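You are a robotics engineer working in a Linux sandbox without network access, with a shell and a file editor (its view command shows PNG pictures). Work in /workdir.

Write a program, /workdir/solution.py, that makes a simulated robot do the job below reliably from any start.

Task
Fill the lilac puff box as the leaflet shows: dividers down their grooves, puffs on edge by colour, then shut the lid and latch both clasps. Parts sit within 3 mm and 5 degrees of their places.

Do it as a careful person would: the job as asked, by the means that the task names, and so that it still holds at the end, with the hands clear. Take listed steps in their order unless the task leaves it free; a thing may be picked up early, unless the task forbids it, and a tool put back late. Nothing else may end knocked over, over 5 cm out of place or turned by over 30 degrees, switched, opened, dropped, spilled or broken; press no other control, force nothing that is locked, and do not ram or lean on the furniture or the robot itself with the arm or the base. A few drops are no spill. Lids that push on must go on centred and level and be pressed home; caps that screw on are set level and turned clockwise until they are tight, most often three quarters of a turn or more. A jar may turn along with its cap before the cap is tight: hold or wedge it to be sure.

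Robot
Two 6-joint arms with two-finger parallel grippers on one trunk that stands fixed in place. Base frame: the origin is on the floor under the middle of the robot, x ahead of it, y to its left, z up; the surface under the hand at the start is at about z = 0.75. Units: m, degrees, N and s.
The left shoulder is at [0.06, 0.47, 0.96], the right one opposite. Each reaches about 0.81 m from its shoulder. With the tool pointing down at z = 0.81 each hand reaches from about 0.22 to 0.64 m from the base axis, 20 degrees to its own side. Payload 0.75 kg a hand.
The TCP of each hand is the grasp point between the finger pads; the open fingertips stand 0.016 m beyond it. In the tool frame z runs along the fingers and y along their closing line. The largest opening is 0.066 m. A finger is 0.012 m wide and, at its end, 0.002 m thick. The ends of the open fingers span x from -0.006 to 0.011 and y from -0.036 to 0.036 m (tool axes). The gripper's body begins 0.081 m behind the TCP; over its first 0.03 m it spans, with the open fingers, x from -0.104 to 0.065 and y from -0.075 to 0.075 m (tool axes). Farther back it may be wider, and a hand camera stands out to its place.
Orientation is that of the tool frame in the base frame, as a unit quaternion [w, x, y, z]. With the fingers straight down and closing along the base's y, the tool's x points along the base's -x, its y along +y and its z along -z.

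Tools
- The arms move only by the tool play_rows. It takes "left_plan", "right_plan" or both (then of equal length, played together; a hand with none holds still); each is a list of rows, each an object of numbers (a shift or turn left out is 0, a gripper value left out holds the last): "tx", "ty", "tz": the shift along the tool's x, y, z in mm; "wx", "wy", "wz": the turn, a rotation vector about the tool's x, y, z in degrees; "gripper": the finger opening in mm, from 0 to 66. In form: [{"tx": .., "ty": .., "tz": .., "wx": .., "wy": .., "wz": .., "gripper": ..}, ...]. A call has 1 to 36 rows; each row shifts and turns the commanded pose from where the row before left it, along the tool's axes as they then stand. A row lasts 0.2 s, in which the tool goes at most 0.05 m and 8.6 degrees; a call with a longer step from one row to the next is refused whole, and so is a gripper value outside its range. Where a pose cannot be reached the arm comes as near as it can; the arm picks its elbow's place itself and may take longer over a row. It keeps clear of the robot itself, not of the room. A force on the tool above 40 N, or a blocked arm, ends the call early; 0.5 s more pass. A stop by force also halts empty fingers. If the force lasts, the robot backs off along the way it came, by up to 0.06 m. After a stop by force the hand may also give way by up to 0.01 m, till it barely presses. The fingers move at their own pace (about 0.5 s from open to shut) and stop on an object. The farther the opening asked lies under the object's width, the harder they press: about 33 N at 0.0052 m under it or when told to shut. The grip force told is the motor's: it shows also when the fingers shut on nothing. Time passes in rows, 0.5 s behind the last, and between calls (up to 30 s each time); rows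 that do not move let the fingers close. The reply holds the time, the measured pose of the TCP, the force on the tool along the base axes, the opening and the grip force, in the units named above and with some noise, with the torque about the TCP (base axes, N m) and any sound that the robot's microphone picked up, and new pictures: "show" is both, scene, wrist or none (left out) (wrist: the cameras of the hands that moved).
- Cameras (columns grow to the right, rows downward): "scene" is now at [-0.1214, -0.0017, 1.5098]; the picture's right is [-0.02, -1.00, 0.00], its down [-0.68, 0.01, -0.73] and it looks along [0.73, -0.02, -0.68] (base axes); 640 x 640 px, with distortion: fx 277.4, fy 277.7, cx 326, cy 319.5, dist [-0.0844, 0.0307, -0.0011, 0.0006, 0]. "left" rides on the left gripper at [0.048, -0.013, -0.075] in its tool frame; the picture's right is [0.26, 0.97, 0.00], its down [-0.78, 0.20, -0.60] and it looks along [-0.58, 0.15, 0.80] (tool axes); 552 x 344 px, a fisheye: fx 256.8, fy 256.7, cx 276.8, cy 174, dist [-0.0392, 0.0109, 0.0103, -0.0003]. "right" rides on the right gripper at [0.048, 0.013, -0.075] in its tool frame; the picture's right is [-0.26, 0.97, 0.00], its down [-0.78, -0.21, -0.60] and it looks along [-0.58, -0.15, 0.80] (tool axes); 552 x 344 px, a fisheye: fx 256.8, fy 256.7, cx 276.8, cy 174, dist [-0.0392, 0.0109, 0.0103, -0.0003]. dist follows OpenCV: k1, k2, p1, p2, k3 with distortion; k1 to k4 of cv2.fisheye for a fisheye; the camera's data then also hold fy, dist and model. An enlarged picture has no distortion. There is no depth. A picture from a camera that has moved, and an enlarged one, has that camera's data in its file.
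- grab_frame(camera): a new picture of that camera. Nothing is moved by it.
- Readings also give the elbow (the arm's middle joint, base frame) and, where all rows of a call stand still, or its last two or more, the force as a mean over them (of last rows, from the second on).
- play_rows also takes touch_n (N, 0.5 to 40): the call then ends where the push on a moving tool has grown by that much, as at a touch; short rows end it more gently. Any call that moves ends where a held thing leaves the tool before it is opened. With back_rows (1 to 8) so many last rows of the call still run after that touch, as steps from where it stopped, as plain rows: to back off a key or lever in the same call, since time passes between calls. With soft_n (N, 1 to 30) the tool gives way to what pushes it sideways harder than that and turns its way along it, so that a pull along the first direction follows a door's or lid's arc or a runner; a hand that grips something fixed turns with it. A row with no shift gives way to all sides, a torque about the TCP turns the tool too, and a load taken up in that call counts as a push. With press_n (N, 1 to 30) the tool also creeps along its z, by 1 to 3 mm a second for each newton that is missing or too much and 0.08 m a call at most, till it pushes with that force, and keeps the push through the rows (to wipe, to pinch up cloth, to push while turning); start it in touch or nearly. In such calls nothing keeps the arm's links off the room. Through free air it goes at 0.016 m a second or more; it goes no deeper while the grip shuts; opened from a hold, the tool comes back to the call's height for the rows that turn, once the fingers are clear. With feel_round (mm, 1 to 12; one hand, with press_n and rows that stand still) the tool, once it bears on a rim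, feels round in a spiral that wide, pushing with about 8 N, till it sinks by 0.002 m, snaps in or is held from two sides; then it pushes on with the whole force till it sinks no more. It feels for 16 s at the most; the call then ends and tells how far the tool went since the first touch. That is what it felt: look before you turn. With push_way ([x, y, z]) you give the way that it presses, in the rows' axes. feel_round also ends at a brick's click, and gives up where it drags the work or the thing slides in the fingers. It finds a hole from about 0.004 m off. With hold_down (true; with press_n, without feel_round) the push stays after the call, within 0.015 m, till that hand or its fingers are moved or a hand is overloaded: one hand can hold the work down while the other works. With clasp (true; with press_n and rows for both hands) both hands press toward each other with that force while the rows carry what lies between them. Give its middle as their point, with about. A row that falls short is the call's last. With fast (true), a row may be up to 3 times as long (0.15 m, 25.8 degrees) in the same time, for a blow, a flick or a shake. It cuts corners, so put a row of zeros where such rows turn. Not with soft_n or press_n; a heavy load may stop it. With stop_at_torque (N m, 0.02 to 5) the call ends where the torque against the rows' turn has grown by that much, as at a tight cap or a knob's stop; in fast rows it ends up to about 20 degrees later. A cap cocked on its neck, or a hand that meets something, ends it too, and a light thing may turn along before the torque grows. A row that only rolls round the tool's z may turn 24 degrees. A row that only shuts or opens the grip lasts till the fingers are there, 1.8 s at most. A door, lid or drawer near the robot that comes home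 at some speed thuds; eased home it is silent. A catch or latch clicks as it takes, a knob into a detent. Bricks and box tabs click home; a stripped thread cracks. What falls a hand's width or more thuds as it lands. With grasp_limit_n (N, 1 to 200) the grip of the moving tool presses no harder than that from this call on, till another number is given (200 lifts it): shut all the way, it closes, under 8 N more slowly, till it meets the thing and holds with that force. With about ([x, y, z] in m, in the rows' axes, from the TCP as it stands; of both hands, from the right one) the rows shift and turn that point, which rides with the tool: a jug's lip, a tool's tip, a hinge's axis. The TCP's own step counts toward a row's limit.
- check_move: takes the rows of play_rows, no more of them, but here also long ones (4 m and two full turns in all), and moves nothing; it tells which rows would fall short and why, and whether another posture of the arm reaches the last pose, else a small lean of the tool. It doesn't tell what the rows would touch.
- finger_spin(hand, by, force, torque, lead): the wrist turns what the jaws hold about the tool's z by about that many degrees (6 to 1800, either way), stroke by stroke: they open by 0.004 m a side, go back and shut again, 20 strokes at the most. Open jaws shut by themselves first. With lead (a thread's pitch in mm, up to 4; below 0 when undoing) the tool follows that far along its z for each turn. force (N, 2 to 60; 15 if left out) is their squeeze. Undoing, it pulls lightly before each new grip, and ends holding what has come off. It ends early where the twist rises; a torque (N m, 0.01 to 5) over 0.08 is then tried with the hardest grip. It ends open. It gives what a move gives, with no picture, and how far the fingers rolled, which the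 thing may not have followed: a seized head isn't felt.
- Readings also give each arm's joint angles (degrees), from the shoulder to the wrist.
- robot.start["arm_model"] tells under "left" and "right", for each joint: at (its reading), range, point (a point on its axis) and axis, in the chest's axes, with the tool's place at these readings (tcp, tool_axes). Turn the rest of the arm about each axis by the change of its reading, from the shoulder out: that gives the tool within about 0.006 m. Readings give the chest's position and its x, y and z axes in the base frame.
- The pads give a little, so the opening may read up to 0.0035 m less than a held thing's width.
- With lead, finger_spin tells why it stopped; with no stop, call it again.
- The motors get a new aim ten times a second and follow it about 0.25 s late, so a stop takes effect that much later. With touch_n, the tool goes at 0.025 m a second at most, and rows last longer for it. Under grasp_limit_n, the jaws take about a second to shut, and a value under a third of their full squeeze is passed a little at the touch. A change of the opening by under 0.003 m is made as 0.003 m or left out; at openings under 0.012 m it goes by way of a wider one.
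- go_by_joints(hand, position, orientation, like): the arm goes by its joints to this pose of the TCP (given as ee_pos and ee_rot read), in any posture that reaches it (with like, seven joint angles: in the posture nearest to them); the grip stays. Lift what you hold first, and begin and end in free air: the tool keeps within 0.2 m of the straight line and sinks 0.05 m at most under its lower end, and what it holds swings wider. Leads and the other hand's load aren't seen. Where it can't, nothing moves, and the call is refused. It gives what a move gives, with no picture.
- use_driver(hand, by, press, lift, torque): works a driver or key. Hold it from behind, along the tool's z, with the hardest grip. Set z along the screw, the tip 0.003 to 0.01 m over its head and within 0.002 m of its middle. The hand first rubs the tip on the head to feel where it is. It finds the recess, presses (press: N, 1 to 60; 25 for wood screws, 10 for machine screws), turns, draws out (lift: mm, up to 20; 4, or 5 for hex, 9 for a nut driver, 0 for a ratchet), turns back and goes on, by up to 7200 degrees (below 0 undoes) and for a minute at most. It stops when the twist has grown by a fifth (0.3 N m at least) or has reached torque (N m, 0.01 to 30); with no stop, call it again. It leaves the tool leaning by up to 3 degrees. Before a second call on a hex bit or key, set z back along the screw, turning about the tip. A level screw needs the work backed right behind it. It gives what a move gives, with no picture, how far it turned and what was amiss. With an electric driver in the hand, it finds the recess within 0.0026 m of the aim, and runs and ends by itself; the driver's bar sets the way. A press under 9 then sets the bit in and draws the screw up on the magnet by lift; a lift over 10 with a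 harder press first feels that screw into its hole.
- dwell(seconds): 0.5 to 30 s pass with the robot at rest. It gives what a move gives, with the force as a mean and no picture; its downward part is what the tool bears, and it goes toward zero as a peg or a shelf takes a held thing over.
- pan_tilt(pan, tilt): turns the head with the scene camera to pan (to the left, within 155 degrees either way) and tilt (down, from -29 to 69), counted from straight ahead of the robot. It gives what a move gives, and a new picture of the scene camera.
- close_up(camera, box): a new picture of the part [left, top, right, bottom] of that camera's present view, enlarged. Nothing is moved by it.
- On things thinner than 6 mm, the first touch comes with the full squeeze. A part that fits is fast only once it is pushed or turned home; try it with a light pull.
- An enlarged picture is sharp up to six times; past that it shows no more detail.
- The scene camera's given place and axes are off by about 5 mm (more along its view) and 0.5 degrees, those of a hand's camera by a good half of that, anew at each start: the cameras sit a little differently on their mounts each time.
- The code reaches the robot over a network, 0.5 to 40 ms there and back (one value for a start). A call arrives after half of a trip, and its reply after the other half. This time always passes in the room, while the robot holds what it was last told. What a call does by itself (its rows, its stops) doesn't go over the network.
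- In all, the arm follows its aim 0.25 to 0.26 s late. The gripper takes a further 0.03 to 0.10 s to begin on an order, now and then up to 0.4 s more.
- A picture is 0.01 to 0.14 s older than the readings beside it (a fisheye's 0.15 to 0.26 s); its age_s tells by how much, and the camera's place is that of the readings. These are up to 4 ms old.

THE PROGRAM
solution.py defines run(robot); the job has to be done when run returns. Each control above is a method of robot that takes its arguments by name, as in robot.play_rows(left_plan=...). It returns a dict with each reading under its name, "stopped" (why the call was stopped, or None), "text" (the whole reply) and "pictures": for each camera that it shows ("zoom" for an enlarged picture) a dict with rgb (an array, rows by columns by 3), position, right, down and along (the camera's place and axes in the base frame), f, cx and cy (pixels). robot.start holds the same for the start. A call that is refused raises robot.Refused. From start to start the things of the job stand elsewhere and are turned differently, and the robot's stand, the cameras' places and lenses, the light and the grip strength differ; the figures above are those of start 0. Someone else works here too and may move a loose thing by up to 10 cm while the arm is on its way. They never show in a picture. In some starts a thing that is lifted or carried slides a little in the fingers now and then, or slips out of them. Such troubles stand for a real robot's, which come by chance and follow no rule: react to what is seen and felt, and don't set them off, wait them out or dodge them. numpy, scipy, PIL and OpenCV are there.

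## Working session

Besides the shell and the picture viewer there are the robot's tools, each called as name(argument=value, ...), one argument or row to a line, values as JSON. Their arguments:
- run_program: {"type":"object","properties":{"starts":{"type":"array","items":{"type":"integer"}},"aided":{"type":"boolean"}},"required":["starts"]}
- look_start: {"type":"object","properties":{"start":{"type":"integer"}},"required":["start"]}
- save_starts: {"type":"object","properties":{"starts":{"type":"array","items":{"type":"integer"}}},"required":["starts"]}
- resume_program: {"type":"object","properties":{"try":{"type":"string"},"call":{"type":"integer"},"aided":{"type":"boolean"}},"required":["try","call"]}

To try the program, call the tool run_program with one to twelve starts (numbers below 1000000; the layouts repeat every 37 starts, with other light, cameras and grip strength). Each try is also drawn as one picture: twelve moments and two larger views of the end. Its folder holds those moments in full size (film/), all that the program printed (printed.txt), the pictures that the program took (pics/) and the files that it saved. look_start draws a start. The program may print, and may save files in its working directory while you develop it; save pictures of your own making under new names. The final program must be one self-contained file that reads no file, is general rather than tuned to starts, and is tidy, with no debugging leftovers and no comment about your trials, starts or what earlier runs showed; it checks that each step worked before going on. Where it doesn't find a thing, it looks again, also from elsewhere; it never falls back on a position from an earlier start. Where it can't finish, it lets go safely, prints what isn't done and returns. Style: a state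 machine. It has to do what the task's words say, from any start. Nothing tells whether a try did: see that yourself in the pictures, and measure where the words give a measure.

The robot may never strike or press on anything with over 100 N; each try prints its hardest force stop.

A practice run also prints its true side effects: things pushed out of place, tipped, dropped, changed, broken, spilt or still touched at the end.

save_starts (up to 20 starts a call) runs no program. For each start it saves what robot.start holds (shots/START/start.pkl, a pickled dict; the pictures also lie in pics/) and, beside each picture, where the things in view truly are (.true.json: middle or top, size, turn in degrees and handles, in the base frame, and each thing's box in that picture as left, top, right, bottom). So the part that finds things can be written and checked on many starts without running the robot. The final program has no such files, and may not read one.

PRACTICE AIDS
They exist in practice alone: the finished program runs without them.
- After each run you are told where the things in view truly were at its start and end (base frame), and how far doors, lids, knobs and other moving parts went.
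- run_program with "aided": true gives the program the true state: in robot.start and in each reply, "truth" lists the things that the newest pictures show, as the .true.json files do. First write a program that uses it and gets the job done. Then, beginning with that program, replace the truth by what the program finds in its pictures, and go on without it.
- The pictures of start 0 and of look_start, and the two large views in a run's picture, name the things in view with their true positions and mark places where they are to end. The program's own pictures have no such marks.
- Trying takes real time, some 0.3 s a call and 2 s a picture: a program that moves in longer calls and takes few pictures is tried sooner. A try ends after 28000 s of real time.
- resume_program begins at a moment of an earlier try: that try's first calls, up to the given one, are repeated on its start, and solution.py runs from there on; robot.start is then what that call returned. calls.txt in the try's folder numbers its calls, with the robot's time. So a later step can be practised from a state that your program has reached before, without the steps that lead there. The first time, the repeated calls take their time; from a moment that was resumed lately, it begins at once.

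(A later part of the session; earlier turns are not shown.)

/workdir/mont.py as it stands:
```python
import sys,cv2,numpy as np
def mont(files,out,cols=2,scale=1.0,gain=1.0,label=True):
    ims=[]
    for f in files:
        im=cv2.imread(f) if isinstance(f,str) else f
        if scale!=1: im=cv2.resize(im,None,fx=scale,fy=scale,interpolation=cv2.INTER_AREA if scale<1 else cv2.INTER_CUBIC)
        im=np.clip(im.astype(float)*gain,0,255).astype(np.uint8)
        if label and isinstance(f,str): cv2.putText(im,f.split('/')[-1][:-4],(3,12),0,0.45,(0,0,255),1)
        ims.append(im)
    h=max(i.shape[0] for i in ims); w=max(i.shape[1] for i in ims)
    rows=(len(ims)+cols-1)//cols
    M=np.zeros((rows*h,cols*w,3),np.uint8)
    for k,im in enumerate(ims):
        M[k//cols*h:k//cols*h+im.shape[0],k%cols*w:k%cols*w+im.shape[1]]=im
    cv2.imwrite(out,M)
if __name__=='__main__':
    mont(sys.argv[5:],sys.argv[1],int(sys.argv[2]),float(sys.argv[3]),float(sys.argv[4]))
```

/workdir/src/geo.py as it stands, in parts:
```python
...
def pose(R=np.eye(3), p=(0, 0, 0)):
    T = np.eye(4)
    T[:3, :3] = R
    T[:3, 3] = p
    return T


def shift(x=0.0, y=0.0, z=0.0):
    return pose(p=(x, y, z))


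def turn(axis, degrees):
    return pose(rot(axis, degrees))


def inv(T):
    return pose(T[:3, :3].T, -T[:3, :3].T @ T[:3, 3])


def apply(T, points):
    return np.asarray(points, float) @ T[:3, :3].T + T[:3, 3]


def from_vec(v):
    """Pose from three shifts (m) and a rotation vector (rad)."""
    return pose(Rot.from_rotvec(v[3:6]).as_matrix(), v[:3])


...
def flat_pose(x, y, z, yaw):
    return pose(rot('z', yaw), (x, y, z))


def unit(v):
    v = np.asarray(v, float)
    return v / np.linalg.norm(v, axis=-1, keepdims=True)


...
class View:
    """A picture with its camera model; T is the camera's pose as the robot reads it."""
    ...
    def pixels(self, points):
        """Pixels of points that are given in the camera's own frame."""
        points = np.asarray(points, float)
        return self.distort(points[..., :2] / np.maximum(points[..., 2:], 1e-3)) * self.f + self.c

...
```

View /workdir/v/a.png

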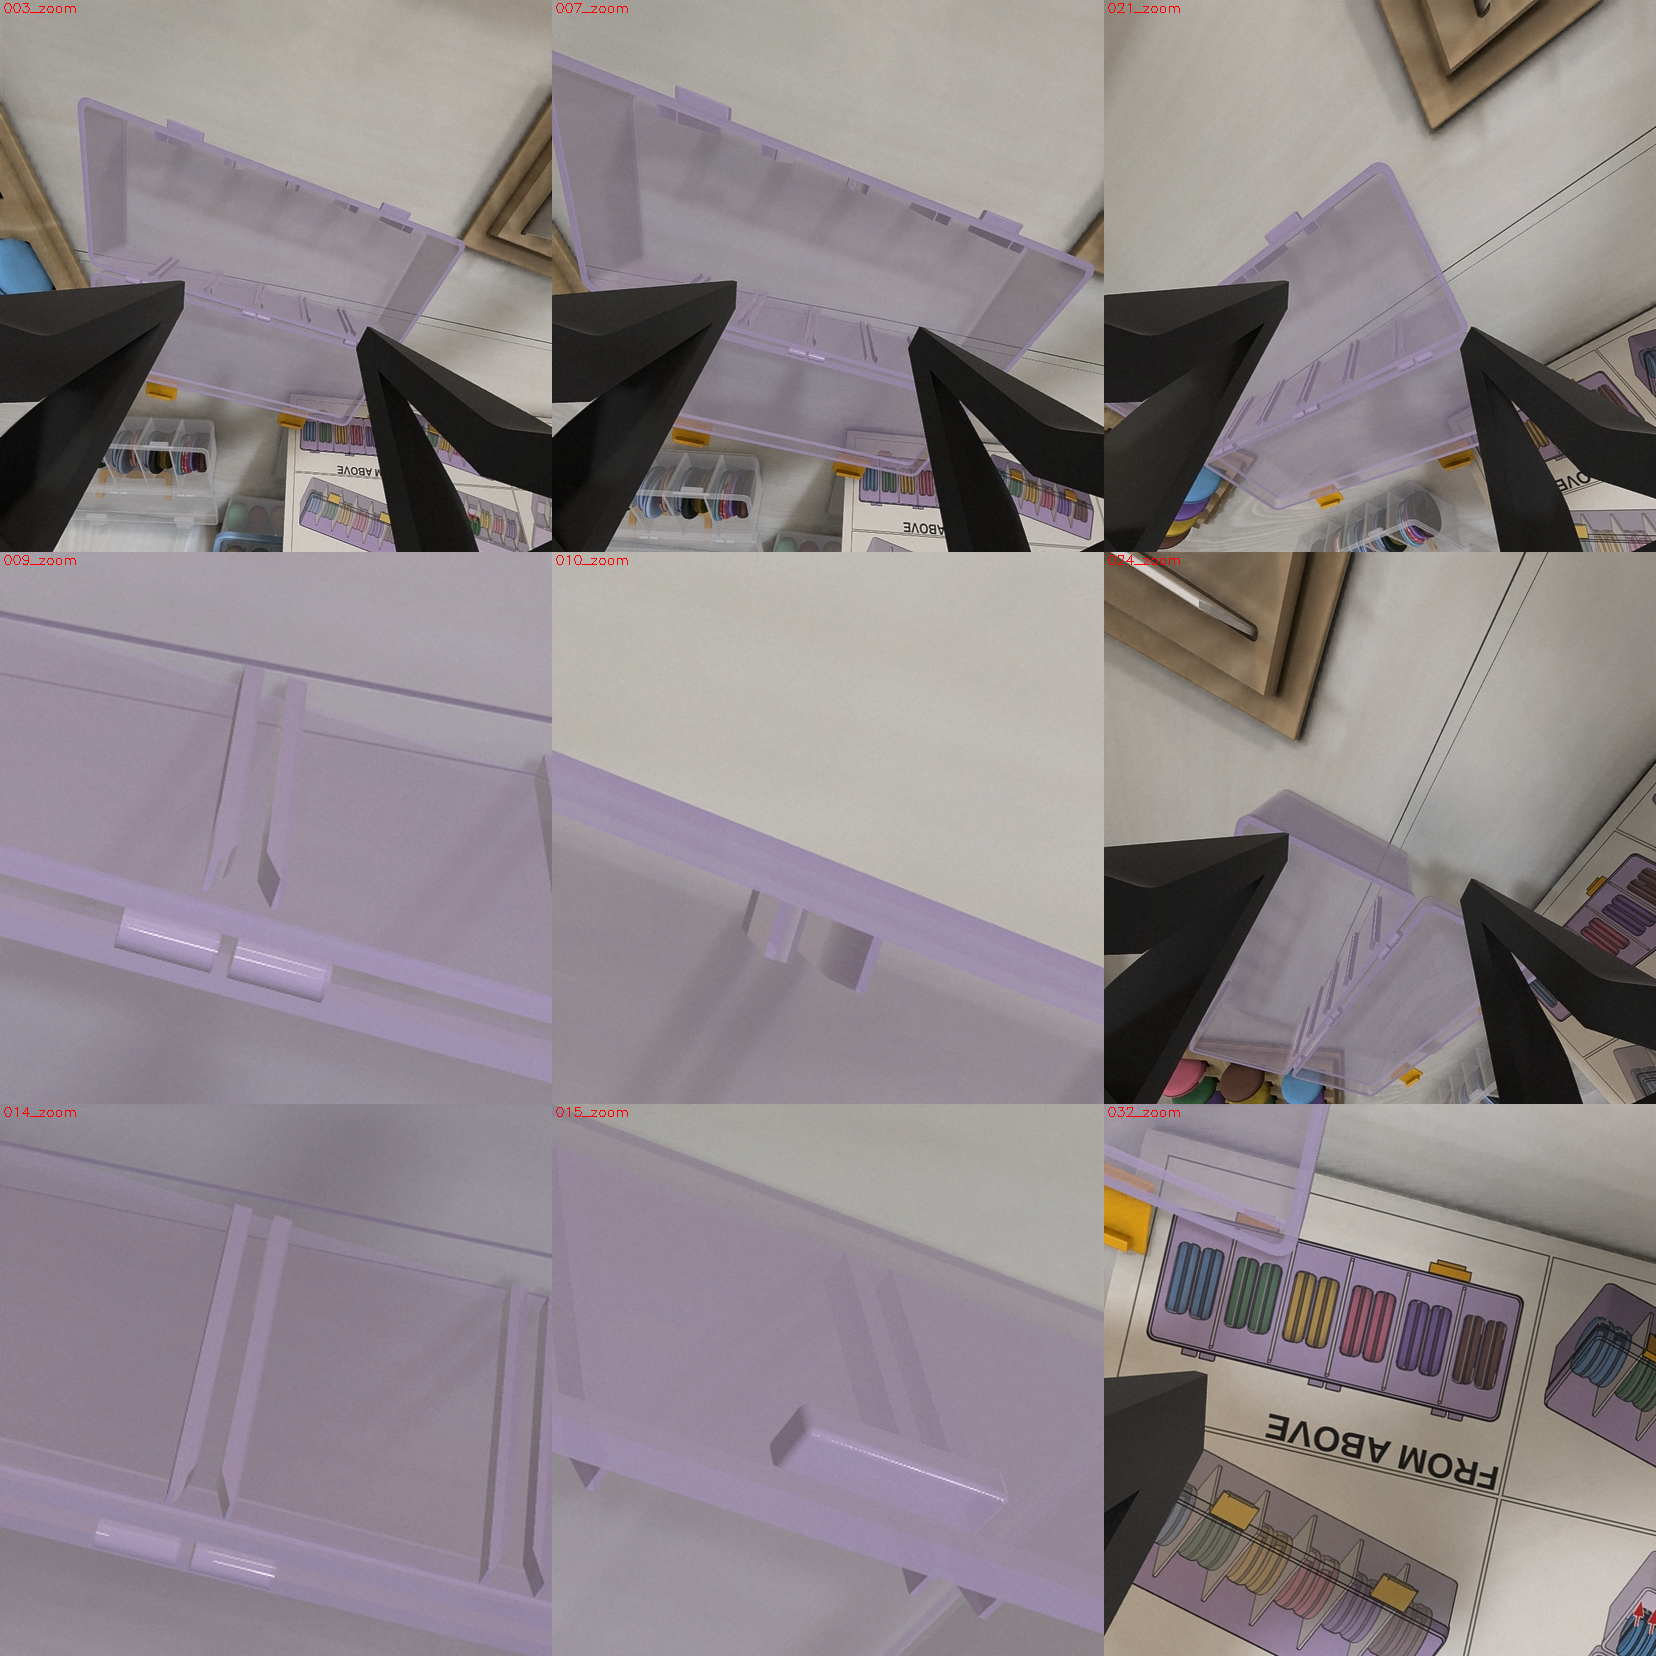

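```bash
cd /workdir; cat > dev.py <<'EOF'
import json,cv2,numpy as np,sys,glob,pickle
sys.path.insert(0,'/workdir/src')
np.set_printoptions(precision=4,suppress=True,linewidth=200)
def load(path):
    path=path.replace('.png','').replace('.json','')
    d=json.load(open(path+'.json')); d['rgb']=cv2.imread(path+'.png')[:,:,::-1].copy()
    return d
def crop(path,x0,y0,x1,y1,s,grid=20,gain=1.0):
    im=cv2.imread(path) if isinstance(path,str) else path
    im=cv2.resize(im[y0:y1,x0:x1],None,fx=s,fy=s,interpolation=cv2.INTER_CUBIC)
    im=np.clip(im*float(gain),0,255).astype(np.uint8)
    if grid:
        for x in range((x0//grid+1)*grid,x1,grid):
            cv2.line(im,(int((x-x0+.5)*s),0),(int((x-x0+.5)*s),6),(0,0,255),1);cv2.putText(im,str(x),(int((x-x0)*s)-10,16),0,0.35,(0,0,255),1)
        for y in range((y0//grid+1)*grid,y1,grid):
            cv2.line(im,(0,int((y-y0+.5)*s)),(6,int((y-y0+.5)*s)),(0,0,255),1);cv2.putText(im,str(y),(8,int((y-y0)*s)+4),0,0.35,(0,0,255),1)
    return im
EOF
python3 -c "
from dev import *
cv2.imwrite('v/a.png',crop('runs/005_start0/pics/032_zoom.png',20,80,450,340,3))
"
```

```text
(no output)
```

View /workdir/v/a.png

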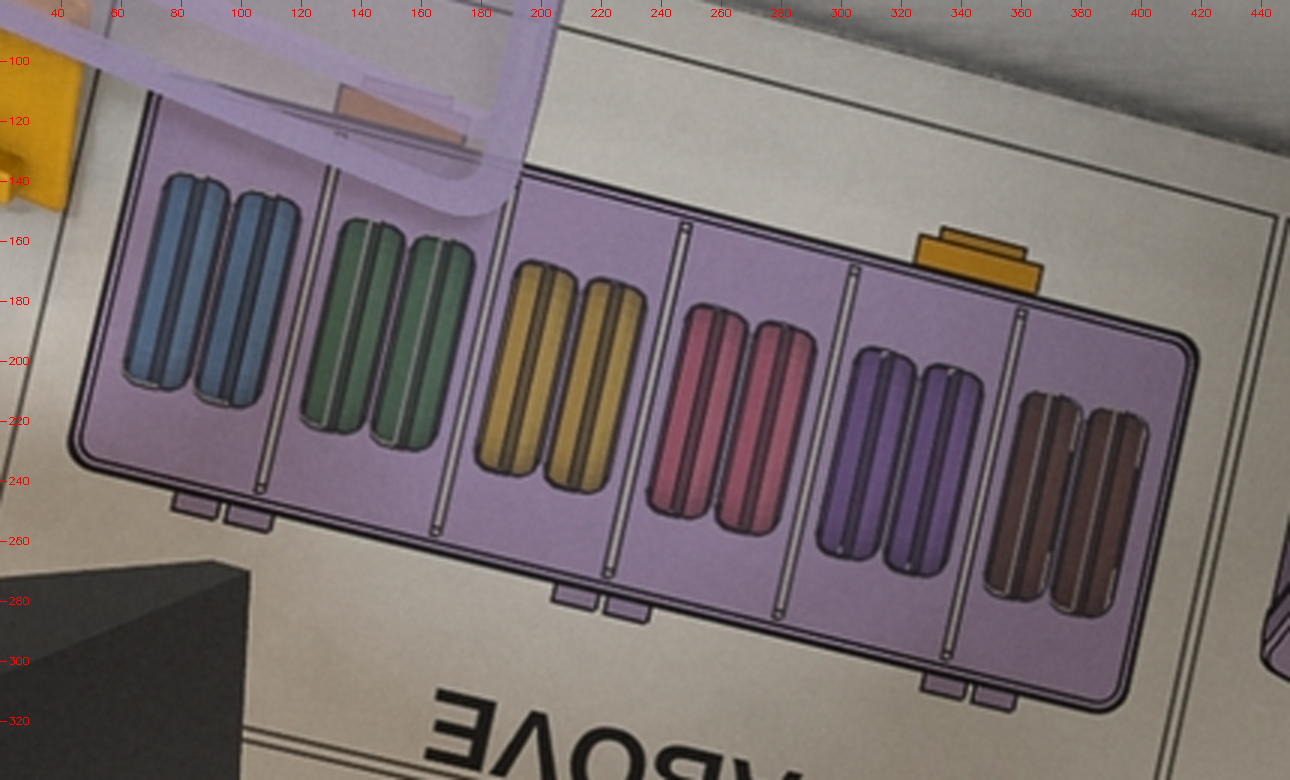

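```bash
cd /workdir; python3 -c "
from dev import *
im=cv2.imread('runs/005_start0/pics/032_zoom.png')
c=lambda x,y:(20+x/3-0.33,80+y/3-0.33)
src=np.array([c(259,493),c(435,536),c(607,577),c(777,619),c(945,659),c(686,222),c(855,266),c(1022,308)])
P=44
dst=np.array([(-2*P,46.5),(-P,46.5),(0,46.5),(P,46.5),(2*P,46.5),(0,-46.5),(P,-46.5),(2*P,-46.5)])
H,_=cv2.findHomography(src,dst)
print(cv2.perspectiveTransform(src[None],H)[0]-dst)
S=np.array([[5,0,720],[0,5,340],[0,0,1.]])
o=cv2.warpPerspective(im,S@H,(1440,660),flags=cv2.INTER_CUBIC)
g=cv2.cvtColor(o,cv2.COLOR_BGR2GRAY).astype(float)
from scipy.signal import find_peaks
pr=g[300:380].mean(0);pk,_=find_peaks(-pr,prominence=8);print((pk-720)/5)
for x in (-22,22,66,110):
  for dx in (-12,12):
    pr=g[:,720+(x+dx)*5-3:720+(x+dx)*5+3].mean(1);pk,_=find_peaks(-pr,prominence=10);print(x+dx,(pk-340)/5)
for x in range(-140,141,10): cv2.line(o,(720+x*5,640),(720+x*5,660),(0,0,255),1);cv2.putText(o,str(x),(710+x*5,636),0,.35,(0,0,255))
for y in range(-60,61,10): cv2.line(o,(0,340+y*5),(10,340+y*5),(0,0,255),1);cv2.putText(o,str(y),(12,344+y*5),0,.35,(0,0,255))
cv2.imwrite('v/a.png',o)
"
```

```text
[[-0.0947 -0.0549]
 [ 0.1556  0.0524]
 [-0.0305 -0.0945]
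 [-0.0264  0.1265]
 [-0.004  -0.0302]
 [ 0.0027  0.0005]
 [-0.0049  0.1243]
 [ 0.0023 -0.1241]]
[-135.2 -133.  -126.  -119.8 -117.4 -111.2 -108.4 -102.4  -99.8  -93.8  -89.2  -86.8  -82.2  -73.6  -67.6  -64.6  -55.8  -49.6  -45.2  -42.6  -38.6  -32.   -29.6  -23.2  -20.4  -14.4  -12.    -5.8
   -1.4    1.4    6.    12.    14.6   20.6   23.4   29.6   32.    38.4   42.8   45.2   49.6   56.    58.4   64.6   67.6   73.6   76.2   82.4   86.8   89.4   94.   102.4  108.6  111.4  120.   126.2
  133.2  135.4]
-34 [-50.2 -48.  -27.   26.8  41.2  48.   50.2]
-10 [-50.2 -48.  -39.8 -26.8  26.6  45.4  48.   50.4  53.2  55.4]
10 [-50.2 -48.  -26.8  26.8  38.4  48.   50.4  53.2  55.4]
34 [-50.2 -48.  -26.6  26.8  45.6  48.   50.4]
54 [-50.  -47.8 -26.8  26.8  40.4  48.   50.4]
78 [-61.6 -58.6 -50.4 -48.  -26.6  26.6  46.2  48.   50.4]
98 [-50.2 -47.8 -26.   25.2  27.4  46.   48.   50.4  55.6]
122 [-50.  -47.8 -26.4  26.6  48.2  50.4]
```

View /workdir/v/a.png

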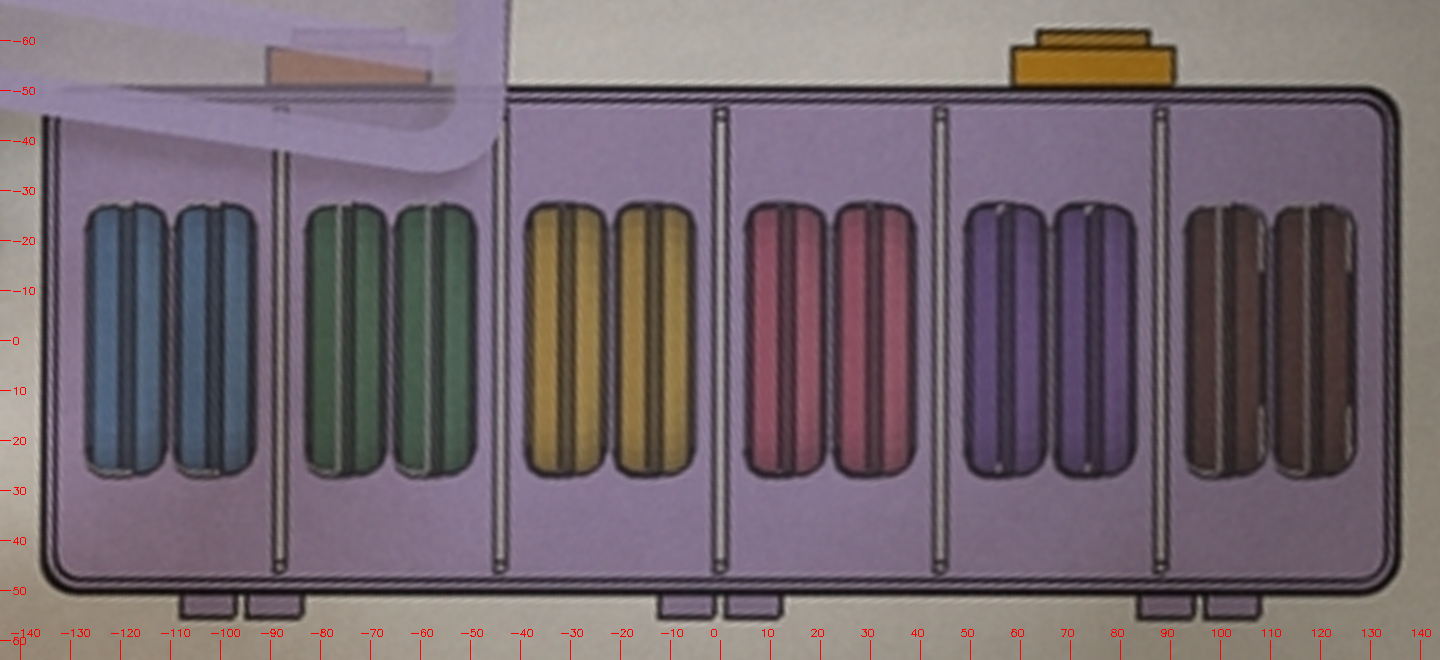

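```bash
cd /workdir
python3 -c "
from dev import *
from mont import mont
o=[]
for f in ['runs/005_start0/pics/003_zoom','runs/005_start0/pics/012_zoom','runs/003_start0/pics/009_zoom']:
    im=cv2.GaussianBlur(load(f)['rgb'].astype(np.float32),(0,0),0.8)+8
    l=np.log(im[...,2]/im[...,1])
    o.append(cv2.cvtColor(np.clip((l+0.1)*600,0,255).astype(np.uint8),cv2.COLOR_GRAY2BGR))
mont(o,'v/a.png',3)
"
```

```text
(no output)
```

View /workdir/v/a.png

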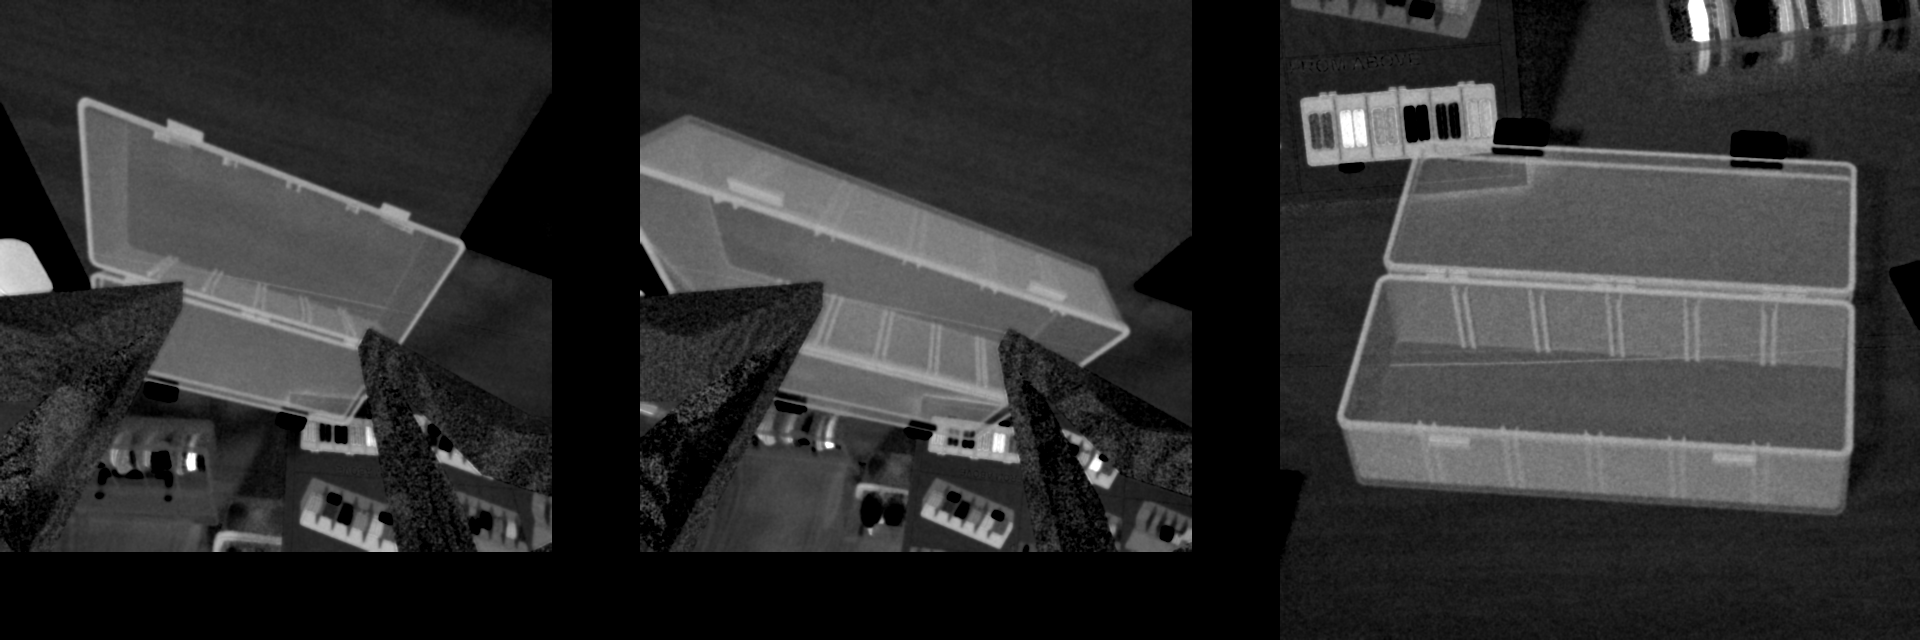

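```bash
cd /workdir; cat > src/track.py <<'EOF'

# ---------------------------------------------------------------- fitting line models to pictures

def sample(image, uv, border=np.nan):
    uv = np.asarray(uv, np.float32)
    flat = uv.reshape(uv.shape[0], -1, 2)
    out = cv2.remap(image, flat[..., 0], flat[..., 1], cv2.INTER_LINEAR,
                    borderMode=cv2.BORDER_CONSTANT, borderValue=(border,) * 4)
    return out.reshape(uv.shape[:-1] + image.shape[2:])


def line_points(a, b, spacing):
    """Points along a straight piece, each with the piece's direction."""
    a, b = np.asarray(a, float), np.asarray(b, float)
    n = max(1, int(round(np.linalg.norm(b - a) / spacing)))
    s = (np.arange(n)[:, None] + 0.5) / n
    return np.hstack([a + s * (b - a), np.tile(unit(b - a), (n, 1))])


def profiles(view, image, points, tangents, reach, step=0.5, along=2.0):
    """Picture values across model lines (camera frame): pixels, normals, offsets, values."""
    uv = view.pixels(points)
    t = unit(view.pixels(points + 1e-4 * tangents) - uv + 1e-9)
    n = np.column_stack([-t[:, 1], t[:, 0]])
    offsets = np.arange(-reach, reach + step / 2, step)
    grid = uv[:, None] + offsets[None, :, None] * n[:, None]
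    values = np.mean([sample(image, grid + s * along * t[:, None]) for s in (-1, -0.5, 0, 0.5, 1)], 0)
    return uv, n, offsets, values


def window_mean(values, offsets, low, high):
    """Means of each profile over [offset + low, offset + high]; low and high are per profile."""
    step = offsets[1] - offsets[0]
    bad = np.isnan(values)
    stack = np.dstack([np.cumsum(np.where(bad, 0, values), 1), np.cumsum(bad, 1)]).astype(np.float32)
    rows = np.arange(len(values))[:, None] + np.zeros(len(offsets))

    def at(d):
        return sample(stack, np.dstack([np.arange(len(offsets)) - 0.5 + d[:, None] / step, rows]))

    total = at(high) - at(low)
    return np.where(total[..., 1] < 0.01, total[..., 0] * step / (high - low)[:, None], np.nan)


def best_peak(score, offsets, reach):
    """Place and height of each profile's best local maximum within reach."""
    inner = score[:, 1:-1]
    with np.errstate(invalid='ignore'):
        peak = (inner >= score[:, :-2]) & (inner > score[:, 2:]) & (np.abs(offsets[1:-1]) <= reach)
    k = np.argmax(np.where(peak, inner * (1 - 0.3 * (offsets[1:-1] / reach) ** 2), -np.inf), 1) + 1
    i = np.arange(len(score))
    a, b, c = score[i, k - 1], score[i, k], score[i, k + 1]
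    found = peak[i, k - 1]
    with np.errstate(invalid='ignore', divide='ignore'):
        place = offsets[k] + (offsets[1] - offsets[0]) * 0.5 * (a - c) / (a - 2 * b + c)
    return np.where(found, place, 0.0), np.where(found, b, 0.0)


def solve(residuals, x, sigma, centre, scale, rounds=4):
    """Robust Gauss-Newton with a Gaussian prior; residuals(x) gives values and weights."""
    for _ in range(rounds):
        r, w = residuals(x)
        J = np.column_stack([(residuals(x + 1e-5 * e)[0] - r) / 1e-5 for e in np.eye(len(x))])
        w = w / (1 + (r / scale) ** 2) ** 2
        H = J.T @ (J * w[:, None]) + np.diag(1 / sigma ** 2)
        x = x - np.linalg.solve(H, J.T @ (w * r) + (x - centre) / sigma ** 2)
    return x, np.linalg.inv(H)


def lilac(view):
    """How lilac each pixel is; the black robot is left out."""
    rgb = cv2.GaussianBlur(view.rgb.astype(np.float32), (0, 0), 0.7)
    out = np.log((rgb[..., 2] + 6) / (rgb[..., 1] + 6))
    grey = rgb.max(2)
    dark = (grey < 0.45 * np.percentile(grey, 80)).astype(np.uint8)
    out[cv2.dilate(dark, np.ones((3, 3), np.uint8)) > 0] = np.nan
    return out
EOF
cat > fitbox.py <<'EOF'
from dev import *
exec(open('src/geo.py').read());exec(open('src/track.py').read())
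from scipy.optimize import least_squares
from mont import mont
G=dict(hx=48.5,hy=133.5,zr=56.5,ribx=46.,ribd=2.2,pitch=44.,hingex=52.,hingez=58.,lid=145.,lidz=60.,lidx=48.5,lidy=133.5,topz=67,catx=51.,catz=49.)
def model(g):
    m=lambda *a:np.array(a)/1000
    L=[];hx,hy,z=g['hx'],g['hy'],g['zr']
    def add(a,b,w,sp=0.006,T=None,n=None):
        s=(np.arange(n)[:,None]+.5)/n;p=np.hstack([a+s*(b-a),np.tile(unit(b-a),(n,1))])
        if T is not None: p=np.hstack([apply(T,p[:,:3]),p[:,3:]@T[:3,:3].T])
        L.append(np.hstack([p,np.full((len(p),1),w/1000),np.full((len(p),1),len(L))]))
    for s in(-1,1):
        add(m(s*hx,-hy+7,z),m(s*hx,hy-7,z),3.5,n=40);add(m(-hx+7,s*hy,z),m(hx-7,s*hy,z),3.5,n=16)
    H=shift(g['hingex']/1000,0,g['hingez']/1000);T=H@turn('y',g['lid'])@inv(H)
    hx,hy,z=g['lidx'],g['lidy'],g['lidz']
    for s in(-1,1):
        add(m(s*hx,-hy+7,z),m(s*hx,hy-7,z),3.,T=T,n=30);add(m(-hx+7,s*hy,z),m(hx-7,s*hy,z),3.,T=T,n=16)
    add(m(-hx,-hy+7,g['topz']),m(-hx,hy-7,g['topz']),2.5,T=T,n=30)
    for k in range(-2,3):
        for d in(-1,1):
            for s in (-1,1):
                add(m(s*g['ribx'],k*g['pitch']+d*g['ribd'],5),m(s*g['ribx'],k*g['pitch']+d*g['ribd'],44),1.8,n=6)
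    return np.vstack(L)
def coarse(v,img,T,M):
    f=np.nan_to_num(img,nan=np.nanmedian(img));best=None
    s=v.f[0]*0.004/np.linalg.norm(T[:3,3])
    r=np.clip(cv2.GaussianBlur(f,(0,0),max(1.2,s*.4))-cv2.GaussianBlur(f,(0,0),max(4,s*1.5)),0,0.05);r=cv2.GaussianBlur(r,(0,0),2)
    P=apply(T,M[M[:,7]<9,:3]);P=P[::2]
    a=np.arange(-8,8.1,0.4)
    for dz in (-0.01,0,0.01):
      for c in np.arange(-6,6.1,1):
        Rs=Rot.from_rotvec([[x,y,c] for x in a for y in a],degrees=True).as_matrix()
        sc=sample(r,v.pixels(np.einsum('nij,pj->npi',Rs,P+[0,0,dz])),0).mean(1);k=sc.argmax()
        if best is None or sc[k]>best[0]: best=(sc[k],pose(Rs[k])@shift(0,0,dz)@T)
    return best[1]
def match(v,img,T,M,reach):
    P=apply(T,M[:,:3]);t=M[:,3:6]@T[:3,:3].T
    w=np.maximum(M[:,6]*v.f[0]/P[:,2],1.5)
    uv,n,off,val=profiles(v,img,P,t,reach+1.2*min(w.max(),40)+3)
    fl=np.maximum(w*.5,1.5)
    mid=window_mean(val,off,-w/2,w/2);l=window_mean(val,off,-w/2-fl,-w/2);r=window_mean(val,off,w/2,w/2+fl)
    # each side is weighed by the other's height so that uneven backgrounds do not pull the peak
    sc=np.sqrt(np.clip(mid-l,0,None)*np.clip(mid-r,0,None))
    d,h=best_peak(sc,off,np.minimum(reach,100))
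    return uv+d[:,None]*n,n,(h>0.015)*np.clip(h/0.08,0,1)
def draw(v,T,M,f=None):
    im=np.clip(v.rgb[:,:,::-1]*1.2,0,255).astype(np.uint8).copy()
    for p in v.pixels(apply(T,M[:,:3])):
        if abs(p).max()<2000: cv2.circle(im,(int(p[0]*16),int(p[1]*16)),12,(0,0,255),-1,cv2.LINE_AA,4)
    return im
if __name__=='__main__':
    B=flat_pose(0.3865,0.049,0.75,-5)
    fs=['runs/003_start0/pics/009_zoom']+['runs/005_start0/pics/%03d_zoom'%i for i in (3,7,12,17,21,24,28)]+['runs/004_start0/pics/%03d_zoom'%i for i in (4,9,13)]
    V=[View(load(f)) for f in fs];I=[lilac(v) for v in V];M=model(G)
    Ts=[coarse(v,i,inv(v.T)@B,M) for v,i in zip(V,I)]
    free=['hx','zr','ribx','ribd','hy','hingex','lid','lidz','lidy','topz','lidx']
    free.remove('zr')
    for reach in (10,6,4,3,2,2,2):
        M=model(G);ms=[match(v,i,T,M,reach) for v,i,T in zip(V,I,Ts)]
        def res(x):
            g=dict(G);g.update(zip(free,x[:len(free)]));M=model(g);o=[]
            for k,(v,(uv,n,w)) in enumerate(zip(V,ms)):
                T=Ts[k]@from_vec(x[len(free)+6*k:][:6]/1000)
                o.append((np.sum((v.pixels(apply(T,M[:,:3]))-uv)*n,1)*np.sqrt(w))[w>0])
            return np.concatenate(o+[(x[:len(free)]-[G[k] for k in free])*0.3])
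        s=least_squares(res,np.r_[[G[k] for k in free],np.zeros(6*len(V))],loss='cauchy',f_scale=max(reach/5,0.4),max_nfev=8)
        G.update(zip(free,s.x));Ts=[T@from_vec(s.x[len(free)+6*k:][:6]/1000) for k,T in enumerate(Ts)]
        print(reach,len(s.fun),np.median(abs(s.fun)),{k:round(float(G[k]),2) for k in free})
    for f,v,T in zip(fs,V,Ts):
        C=B@inv(T);print(f[-22:],'dpos',((C[:3,3]-v.T[:3,3])*1000).round(1),'drot',Rot.from_matrix(C[:3,:3]@v.T[:3,:3].T).as_rotvec(degrees=True).round(2))
    pickle.dump((fs,Ts,G),open('v/boxfit.pkl','wb'))
    mont([draw(V[k],Ts[k],model(G)) for k in (0,1,3,5,6,10)],'v/a.png',3,0.9)
EOF
time python3 fitbox.py
```

```text
10 1447 0.4809918467573657 {'hx': 48.89, 'ribx': 46.8, 'ribd': 2.2, 'hy': 133.41, 'hingex': 52.3, 'lid': 145.27, 'lidz': 61.82, 'lidy': 132.56, 'topz': 66.88, 'lidx': 49.56}
6 1362 0.21017143581897318 {'hx': 48.87, 'ribx': 46.27, 'ribd': 2.92, 'hy': 132.68, 'hingex': 52.47, 'lid': 141.99, 'lidz': 65.81, 'lidy': 131.97, 'topz': 66.12, 'lidx': 50.36}
4 1334 0.15563972604629822 {'hx': 48.91, 'ribx': 45.29, 'ribd': 3.01, 'hy': 132.89, 'hingex': 52.67, 'lid': 141.96, 'lidz': 65.05, 'lidy': 132.08, 'topz': 65.12, 'lidx': 50.71}
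3 1287 0.1206510420590854 {'hx': 48.94, 'ribx': 44.77, 'ribd': 3.02, 'hy': 133.07, 'hingex': 52.83, 'lid': 142.81, 'lidz': 63.92, 'lidy': 132.18, 'topz': 63.99, 'lidx': 50.76}
2 1260 0.10462954231071785 {'hx': 48.94, 'ribx': 44.68, 'ribd': 3.02, 'hy': 133.17, 'hingex': 52.84, 'lid': 143.14, 'lidz': 63.39, 'lidy': 132.41, 'topz': 63.48, 'lidx': 50.7}
2 1245 0.10336913759011891 {'hx': 48.96, 'ribx': 44.62, 'ribd': 3.02, 'hy': 133.2, 'hingex': 52.95, 'lid': 143.36, 'lidz': 63.39, 'lidy': 132.42, 'topz': 63.22, 'lidx': 50.86}
2 1247 0.10213272828276244 {'hx': 48.96, 'ribx': 44.64, 'ribd': 3.02, 'hy': 133.2, 'hingex': 52.92, 'lid': 143.34, 'lidz': 63.36, 'lidy': 132.44, 'topz': 63.11, 'lidx': 50.79}
3_start0/pics/009_zoom dpos [-5.1 -1.9  7.6] drot [-0.2   0.52  0.09]
5_start0/pics/003_zoom dpos [-2.6  1.7 -0.8] drot [-0.88  1.27  2.46]
5_start0/pics/007_zoom dpos [-2.2  0.9 -1.1] drot [-0.77  1.31  2.76]
5_start0/pics/012_zoom dpos [-2.2  1.6 -1.6] drot [-1.1   1.46  2.94]
5_start0/pics/017_zoom dpos [-2.5  1.7 -0.5] drot [-0.81  1.23  2.55]
5_start0/pics/021_zoom dpos [-4.7  2.  -1.8] drot [-1.18  1.28  2.95]
5_start0/pics/024_zoom dpos [-8.5  3.6  2.5] drot [-0.62  1.06  3.41]
5_start0/pics/028_zoom dpos [-3.4  2.3 -1.8] drot [-1.04  0.78  2.96]
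4_start0/pics/004_zoom dpos [-5.4  3.2 -0.4] drot [-0.93  0.6   1.72]
4_start0/pics/009_zoom dpos [-2.5  1.4 -0.8] drot [-0.87  1.29  2.57]
4_start0/pics/013_zoom dpos [-2.2  0.9 -1.3] drot [-0.85  1.29  2.88]
real	0m13.344s
user	0m16.200s
sys	0m1.167s
```

View /workdir/v/a.png

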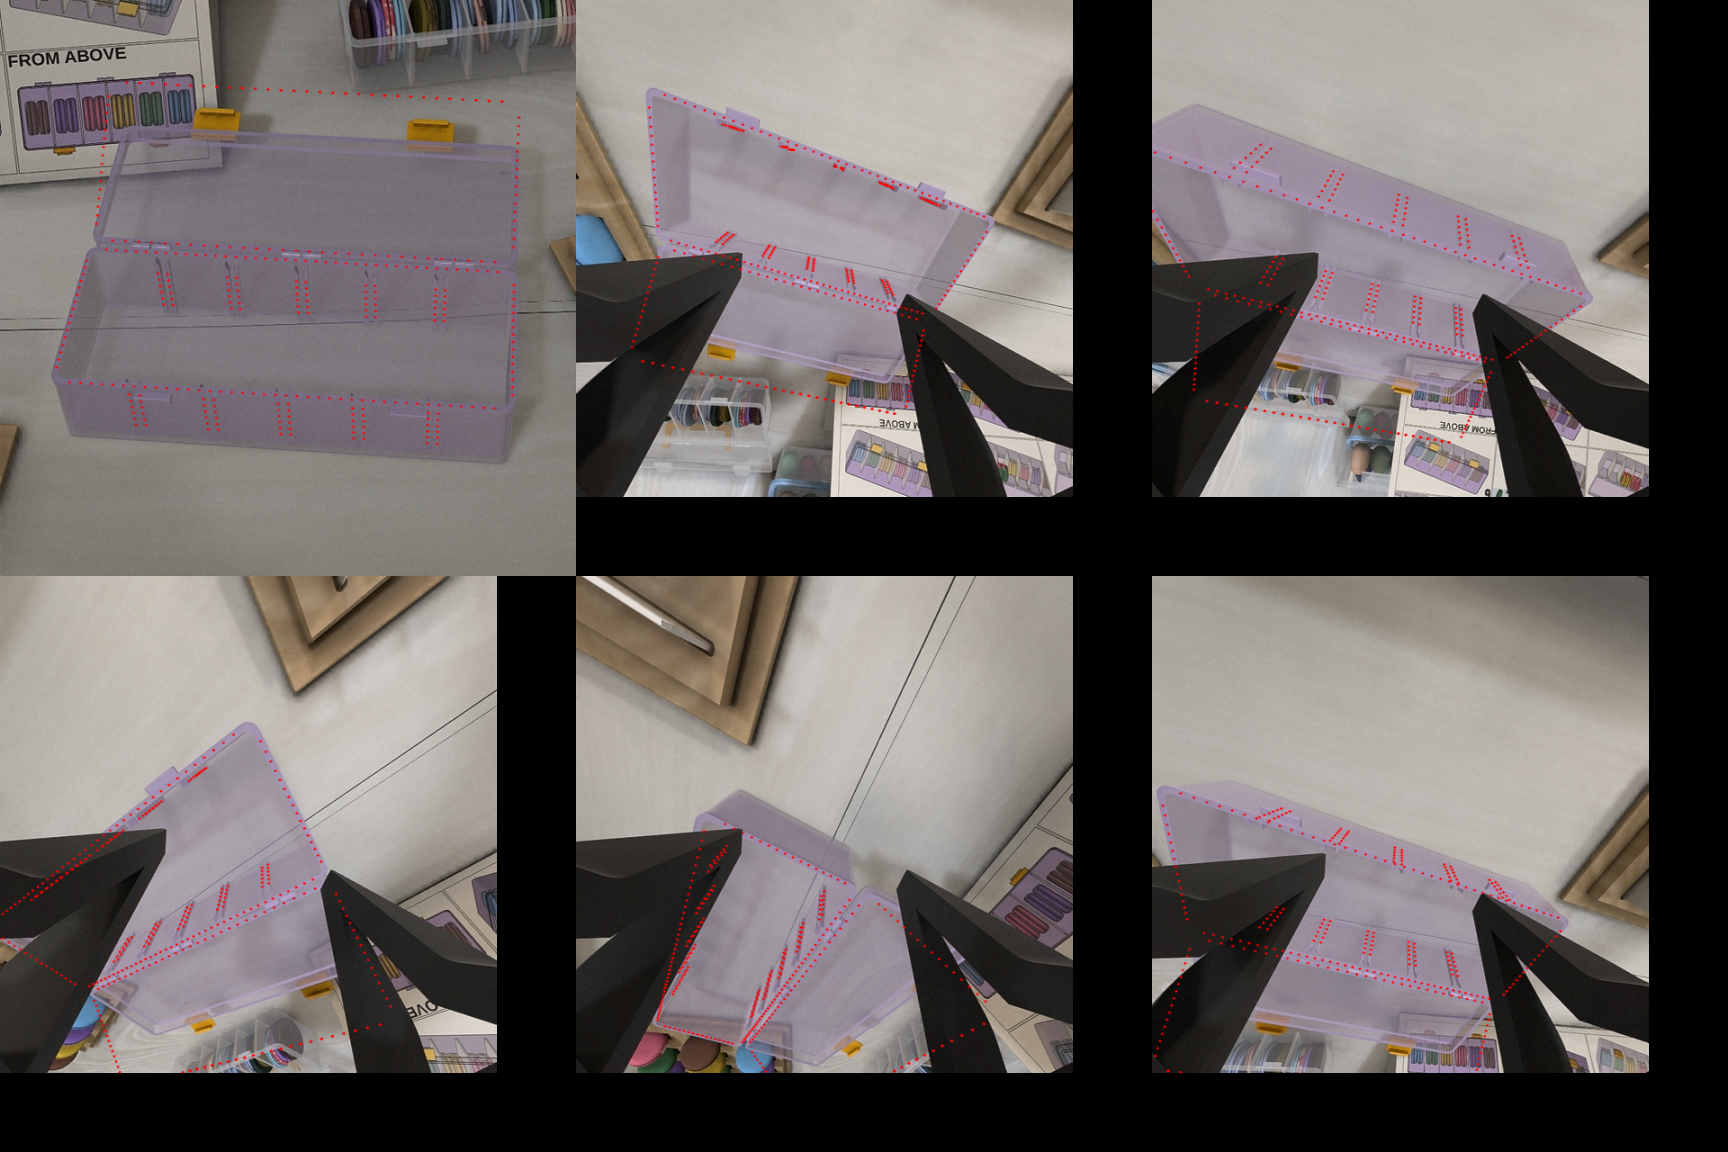

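```bash
cd /workdir; sed -i "s/^G=dict.*/G=dict(hx=48.95,hy=133.2,zr=56.5,ribx=44.6,ribd=3.,pitch=44.,hingex=52.8,hingez=58.,lid=178.,lidz=60.,lidx=48.9,lidy=133.2,topz=69,catx=51.,catz=49.)/; s/free.remove('zr')/free.remove('zr');free.remove('lidx')/; s/for k in (0,1,3,5,6,10)\],'v\/a.png',3,0.9/for k in (0,3,6)],'v\/a.png',3,0.9/" fitbox.py; python3 fitbox.py | head -8
```

```text
10 1951 0.35056470558015107 {'hx': 49.04, 'ribx': 46.36, 'ribd': 2.66, 'hy': 133.32, 'hingex': 53.4, 'lid': 180.02, 'lidz': 61.39, 'lidy': 133.54, 'topz': 61.5}
6 1888 0.15778764972106946 {'hx': 48.65, 'ribx': 45.67, 'ribd': 2.93, 'hy': 132.9, 'hingex': 53.11, 'lid': 180.43, 'lidz': 60.89, 'lidy': 133.08, 'topz': 60.87}
4 1821 0.10884916946855305 {'hx': 48.72, 'ribx': 44.89, 'ribd': 3.04, 'hy': 132.94, 'hingex': 53.04, 'lid': 180.33, 'lidz': 60.55, 'lidy': 133.07, 'topz': 60.53}
3 1794 0.09419088144267734 {'hx': 48.89, 'ribx': 44.69, 'ribd': 3.04, 'hy': 133.12, 'hingex': 53.02, 'lid': 179.98, 'lidz': 60.18, 'lidy': 133.19, 'topz': 60.16}
2 1779 0.08939902769726964 {'hx': 48.9, 'ribx': 44.62, 'ribd': 3.03, 'hy': 133.12, 'hingex': 53.02, 'lid': 179.96, 'lidz': 60.14, 'lidy': 133.18, 'topz': 60.12}
2 1777 0.08961278821748647 {'hx': 48.91, 'ribx': 44.59, 'ribd': 3.03, 'hy': 133.15, 'hingex': 53.03, 'lid': 179.95, 'lidz': 60.15, 'lidy': 133.2, 'topz': 60.12}
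2 1776 0.08939225495612663 {'hx': 48.91, 'ribx': 44.59, 'ribd': 3.03, 'hy': 133.15, 'hingex': 53.03, 'lid': 179.95, 'lidz': 60.14, 'lidy': 133.2, 'topz': 60.12}
3_start0/pics/009_zoom dpos [-5.4 -5.3  6.2] drot [-0.04  0.44  0.25]
```

View /workdir/v/a.png

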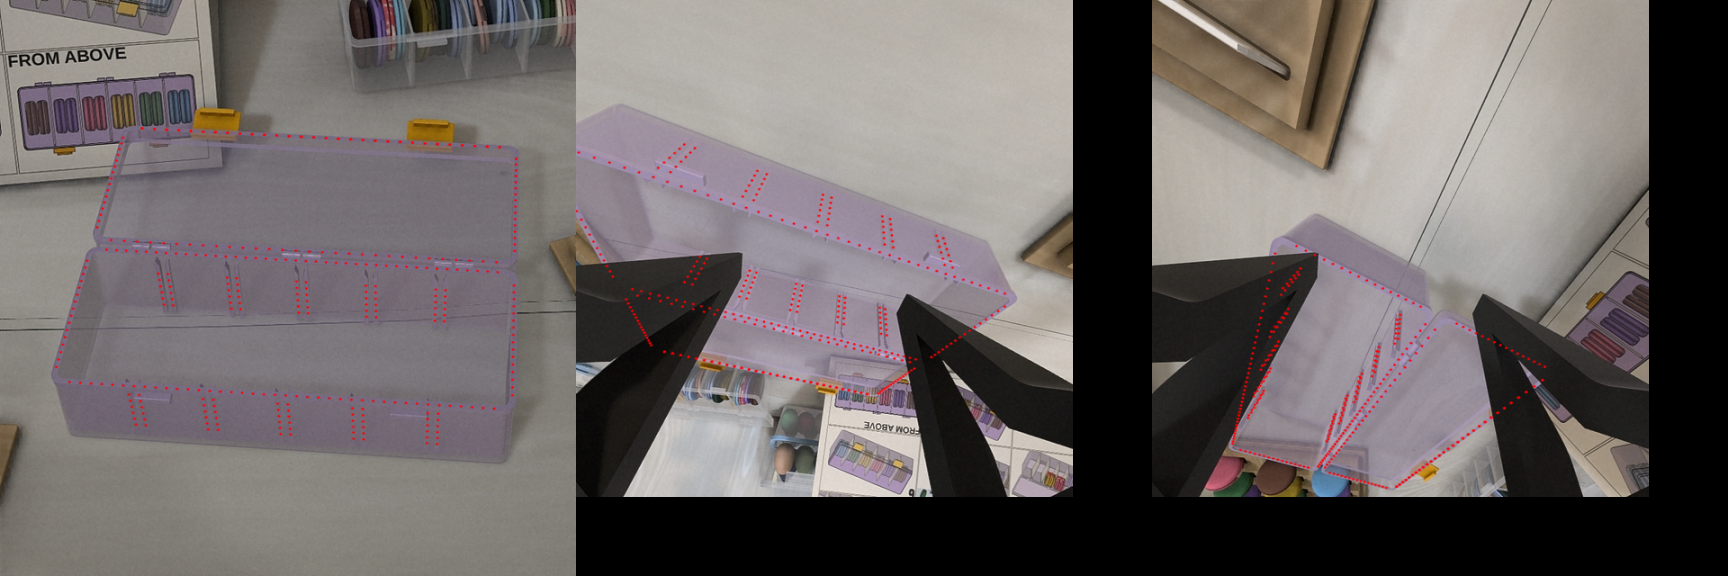

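```bash
cd /workdir; cat >> dev.py <<'EOF'
def rectify(v,T,origin,ex,ey,xr,yr,s,gain=1.0,img=None,tick=5):
    """T: object in camera. ex/ey unit axes in the object frame, ranges in mm; ey points up in the output"""
    xs=np.arange(xr[0],xr[1],1/s);ys=np.arange(yr[1],yr[0],-1/s)
    P=(np.array(origin)+xs[None,:,None]*np.array(ex)+ys[:,None,None]*np.array(ey))/1000
    uv=v.pixels(P@T[:3,:3].T+T[:3,3]).astype(np.float32)
    o=cv2.remap(v.rgb[:,:,::-1].copy() if img is None else img,uv[...,0],uv[...,1],cv2.INTER_CUBIC).astype(float)
    if gain!=1: m=o.mean((0,1));o=(o-m)*gain+m
    o=np.clip(o,0,255).astype(np.uint8)
    for x in range(int(np.ceil(xr[0]/tick))*tick,int(xr[1]),tick):
        u=int((x-xr[0])*s);cv2.line(o,(u,0),(u,8),(0,0,255),1);cv2.putText(o,str(x),(u-8,20),0,.35,(0,0,255))
    for y in range(int(np.ceil(yr[0]/tick))*tick,int(yr[1]),tick):
        u=int((yr[1]-y)*s);cv2.line(o,(0,u),(8,u),(0,0,255),1);cv2.putText(o,str(y),(10,u+4),0,.35,(0,0,255))
    return o
EOF
python3 -c "
from dev import *
exec(open('src/geo.py').read())
from mont import mont
fs,Ts,G=pickle.load(open('v/boxfit.pkl','rb'))
g=lambda n:View(load('runs/005_start0/pics/%03d_zoom'%n))
o=[rectify(g(14),Ts[3],[43.5,0,0],[0,-1,0],[0,0,1],(-16,16),(-4,64),9,2.5),
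rectify(g(9),Ts[2],[43.5,0,0],[0,-1,0],[0,0,1],(-16,16),(-4,64),9,2.5),
rectify(g(10),Ts[2],[0,0,54],[0,-1,0],[1,0,0],(-14,14),(-60,-30),14,2.5),
rectify(g(15),Ts[3],[-49,0,0],[0,-1,0],[0,0,1],(-100,-50),(-4,64),9,2.5)]
H=max(i.shape[0] for i in o)
cv2.imwrite('v/a.png',np.hstack([np.pad(i,((0,H-i.shape[0]),(0,4),(0,0))) for i in o]))
for k in (2,3): print(inv(Ts[k])[:3,3])
"
```

```text
[-0.048  -0.0141  0.2092]
[-0.1289 -0.0115  0.1764]
```

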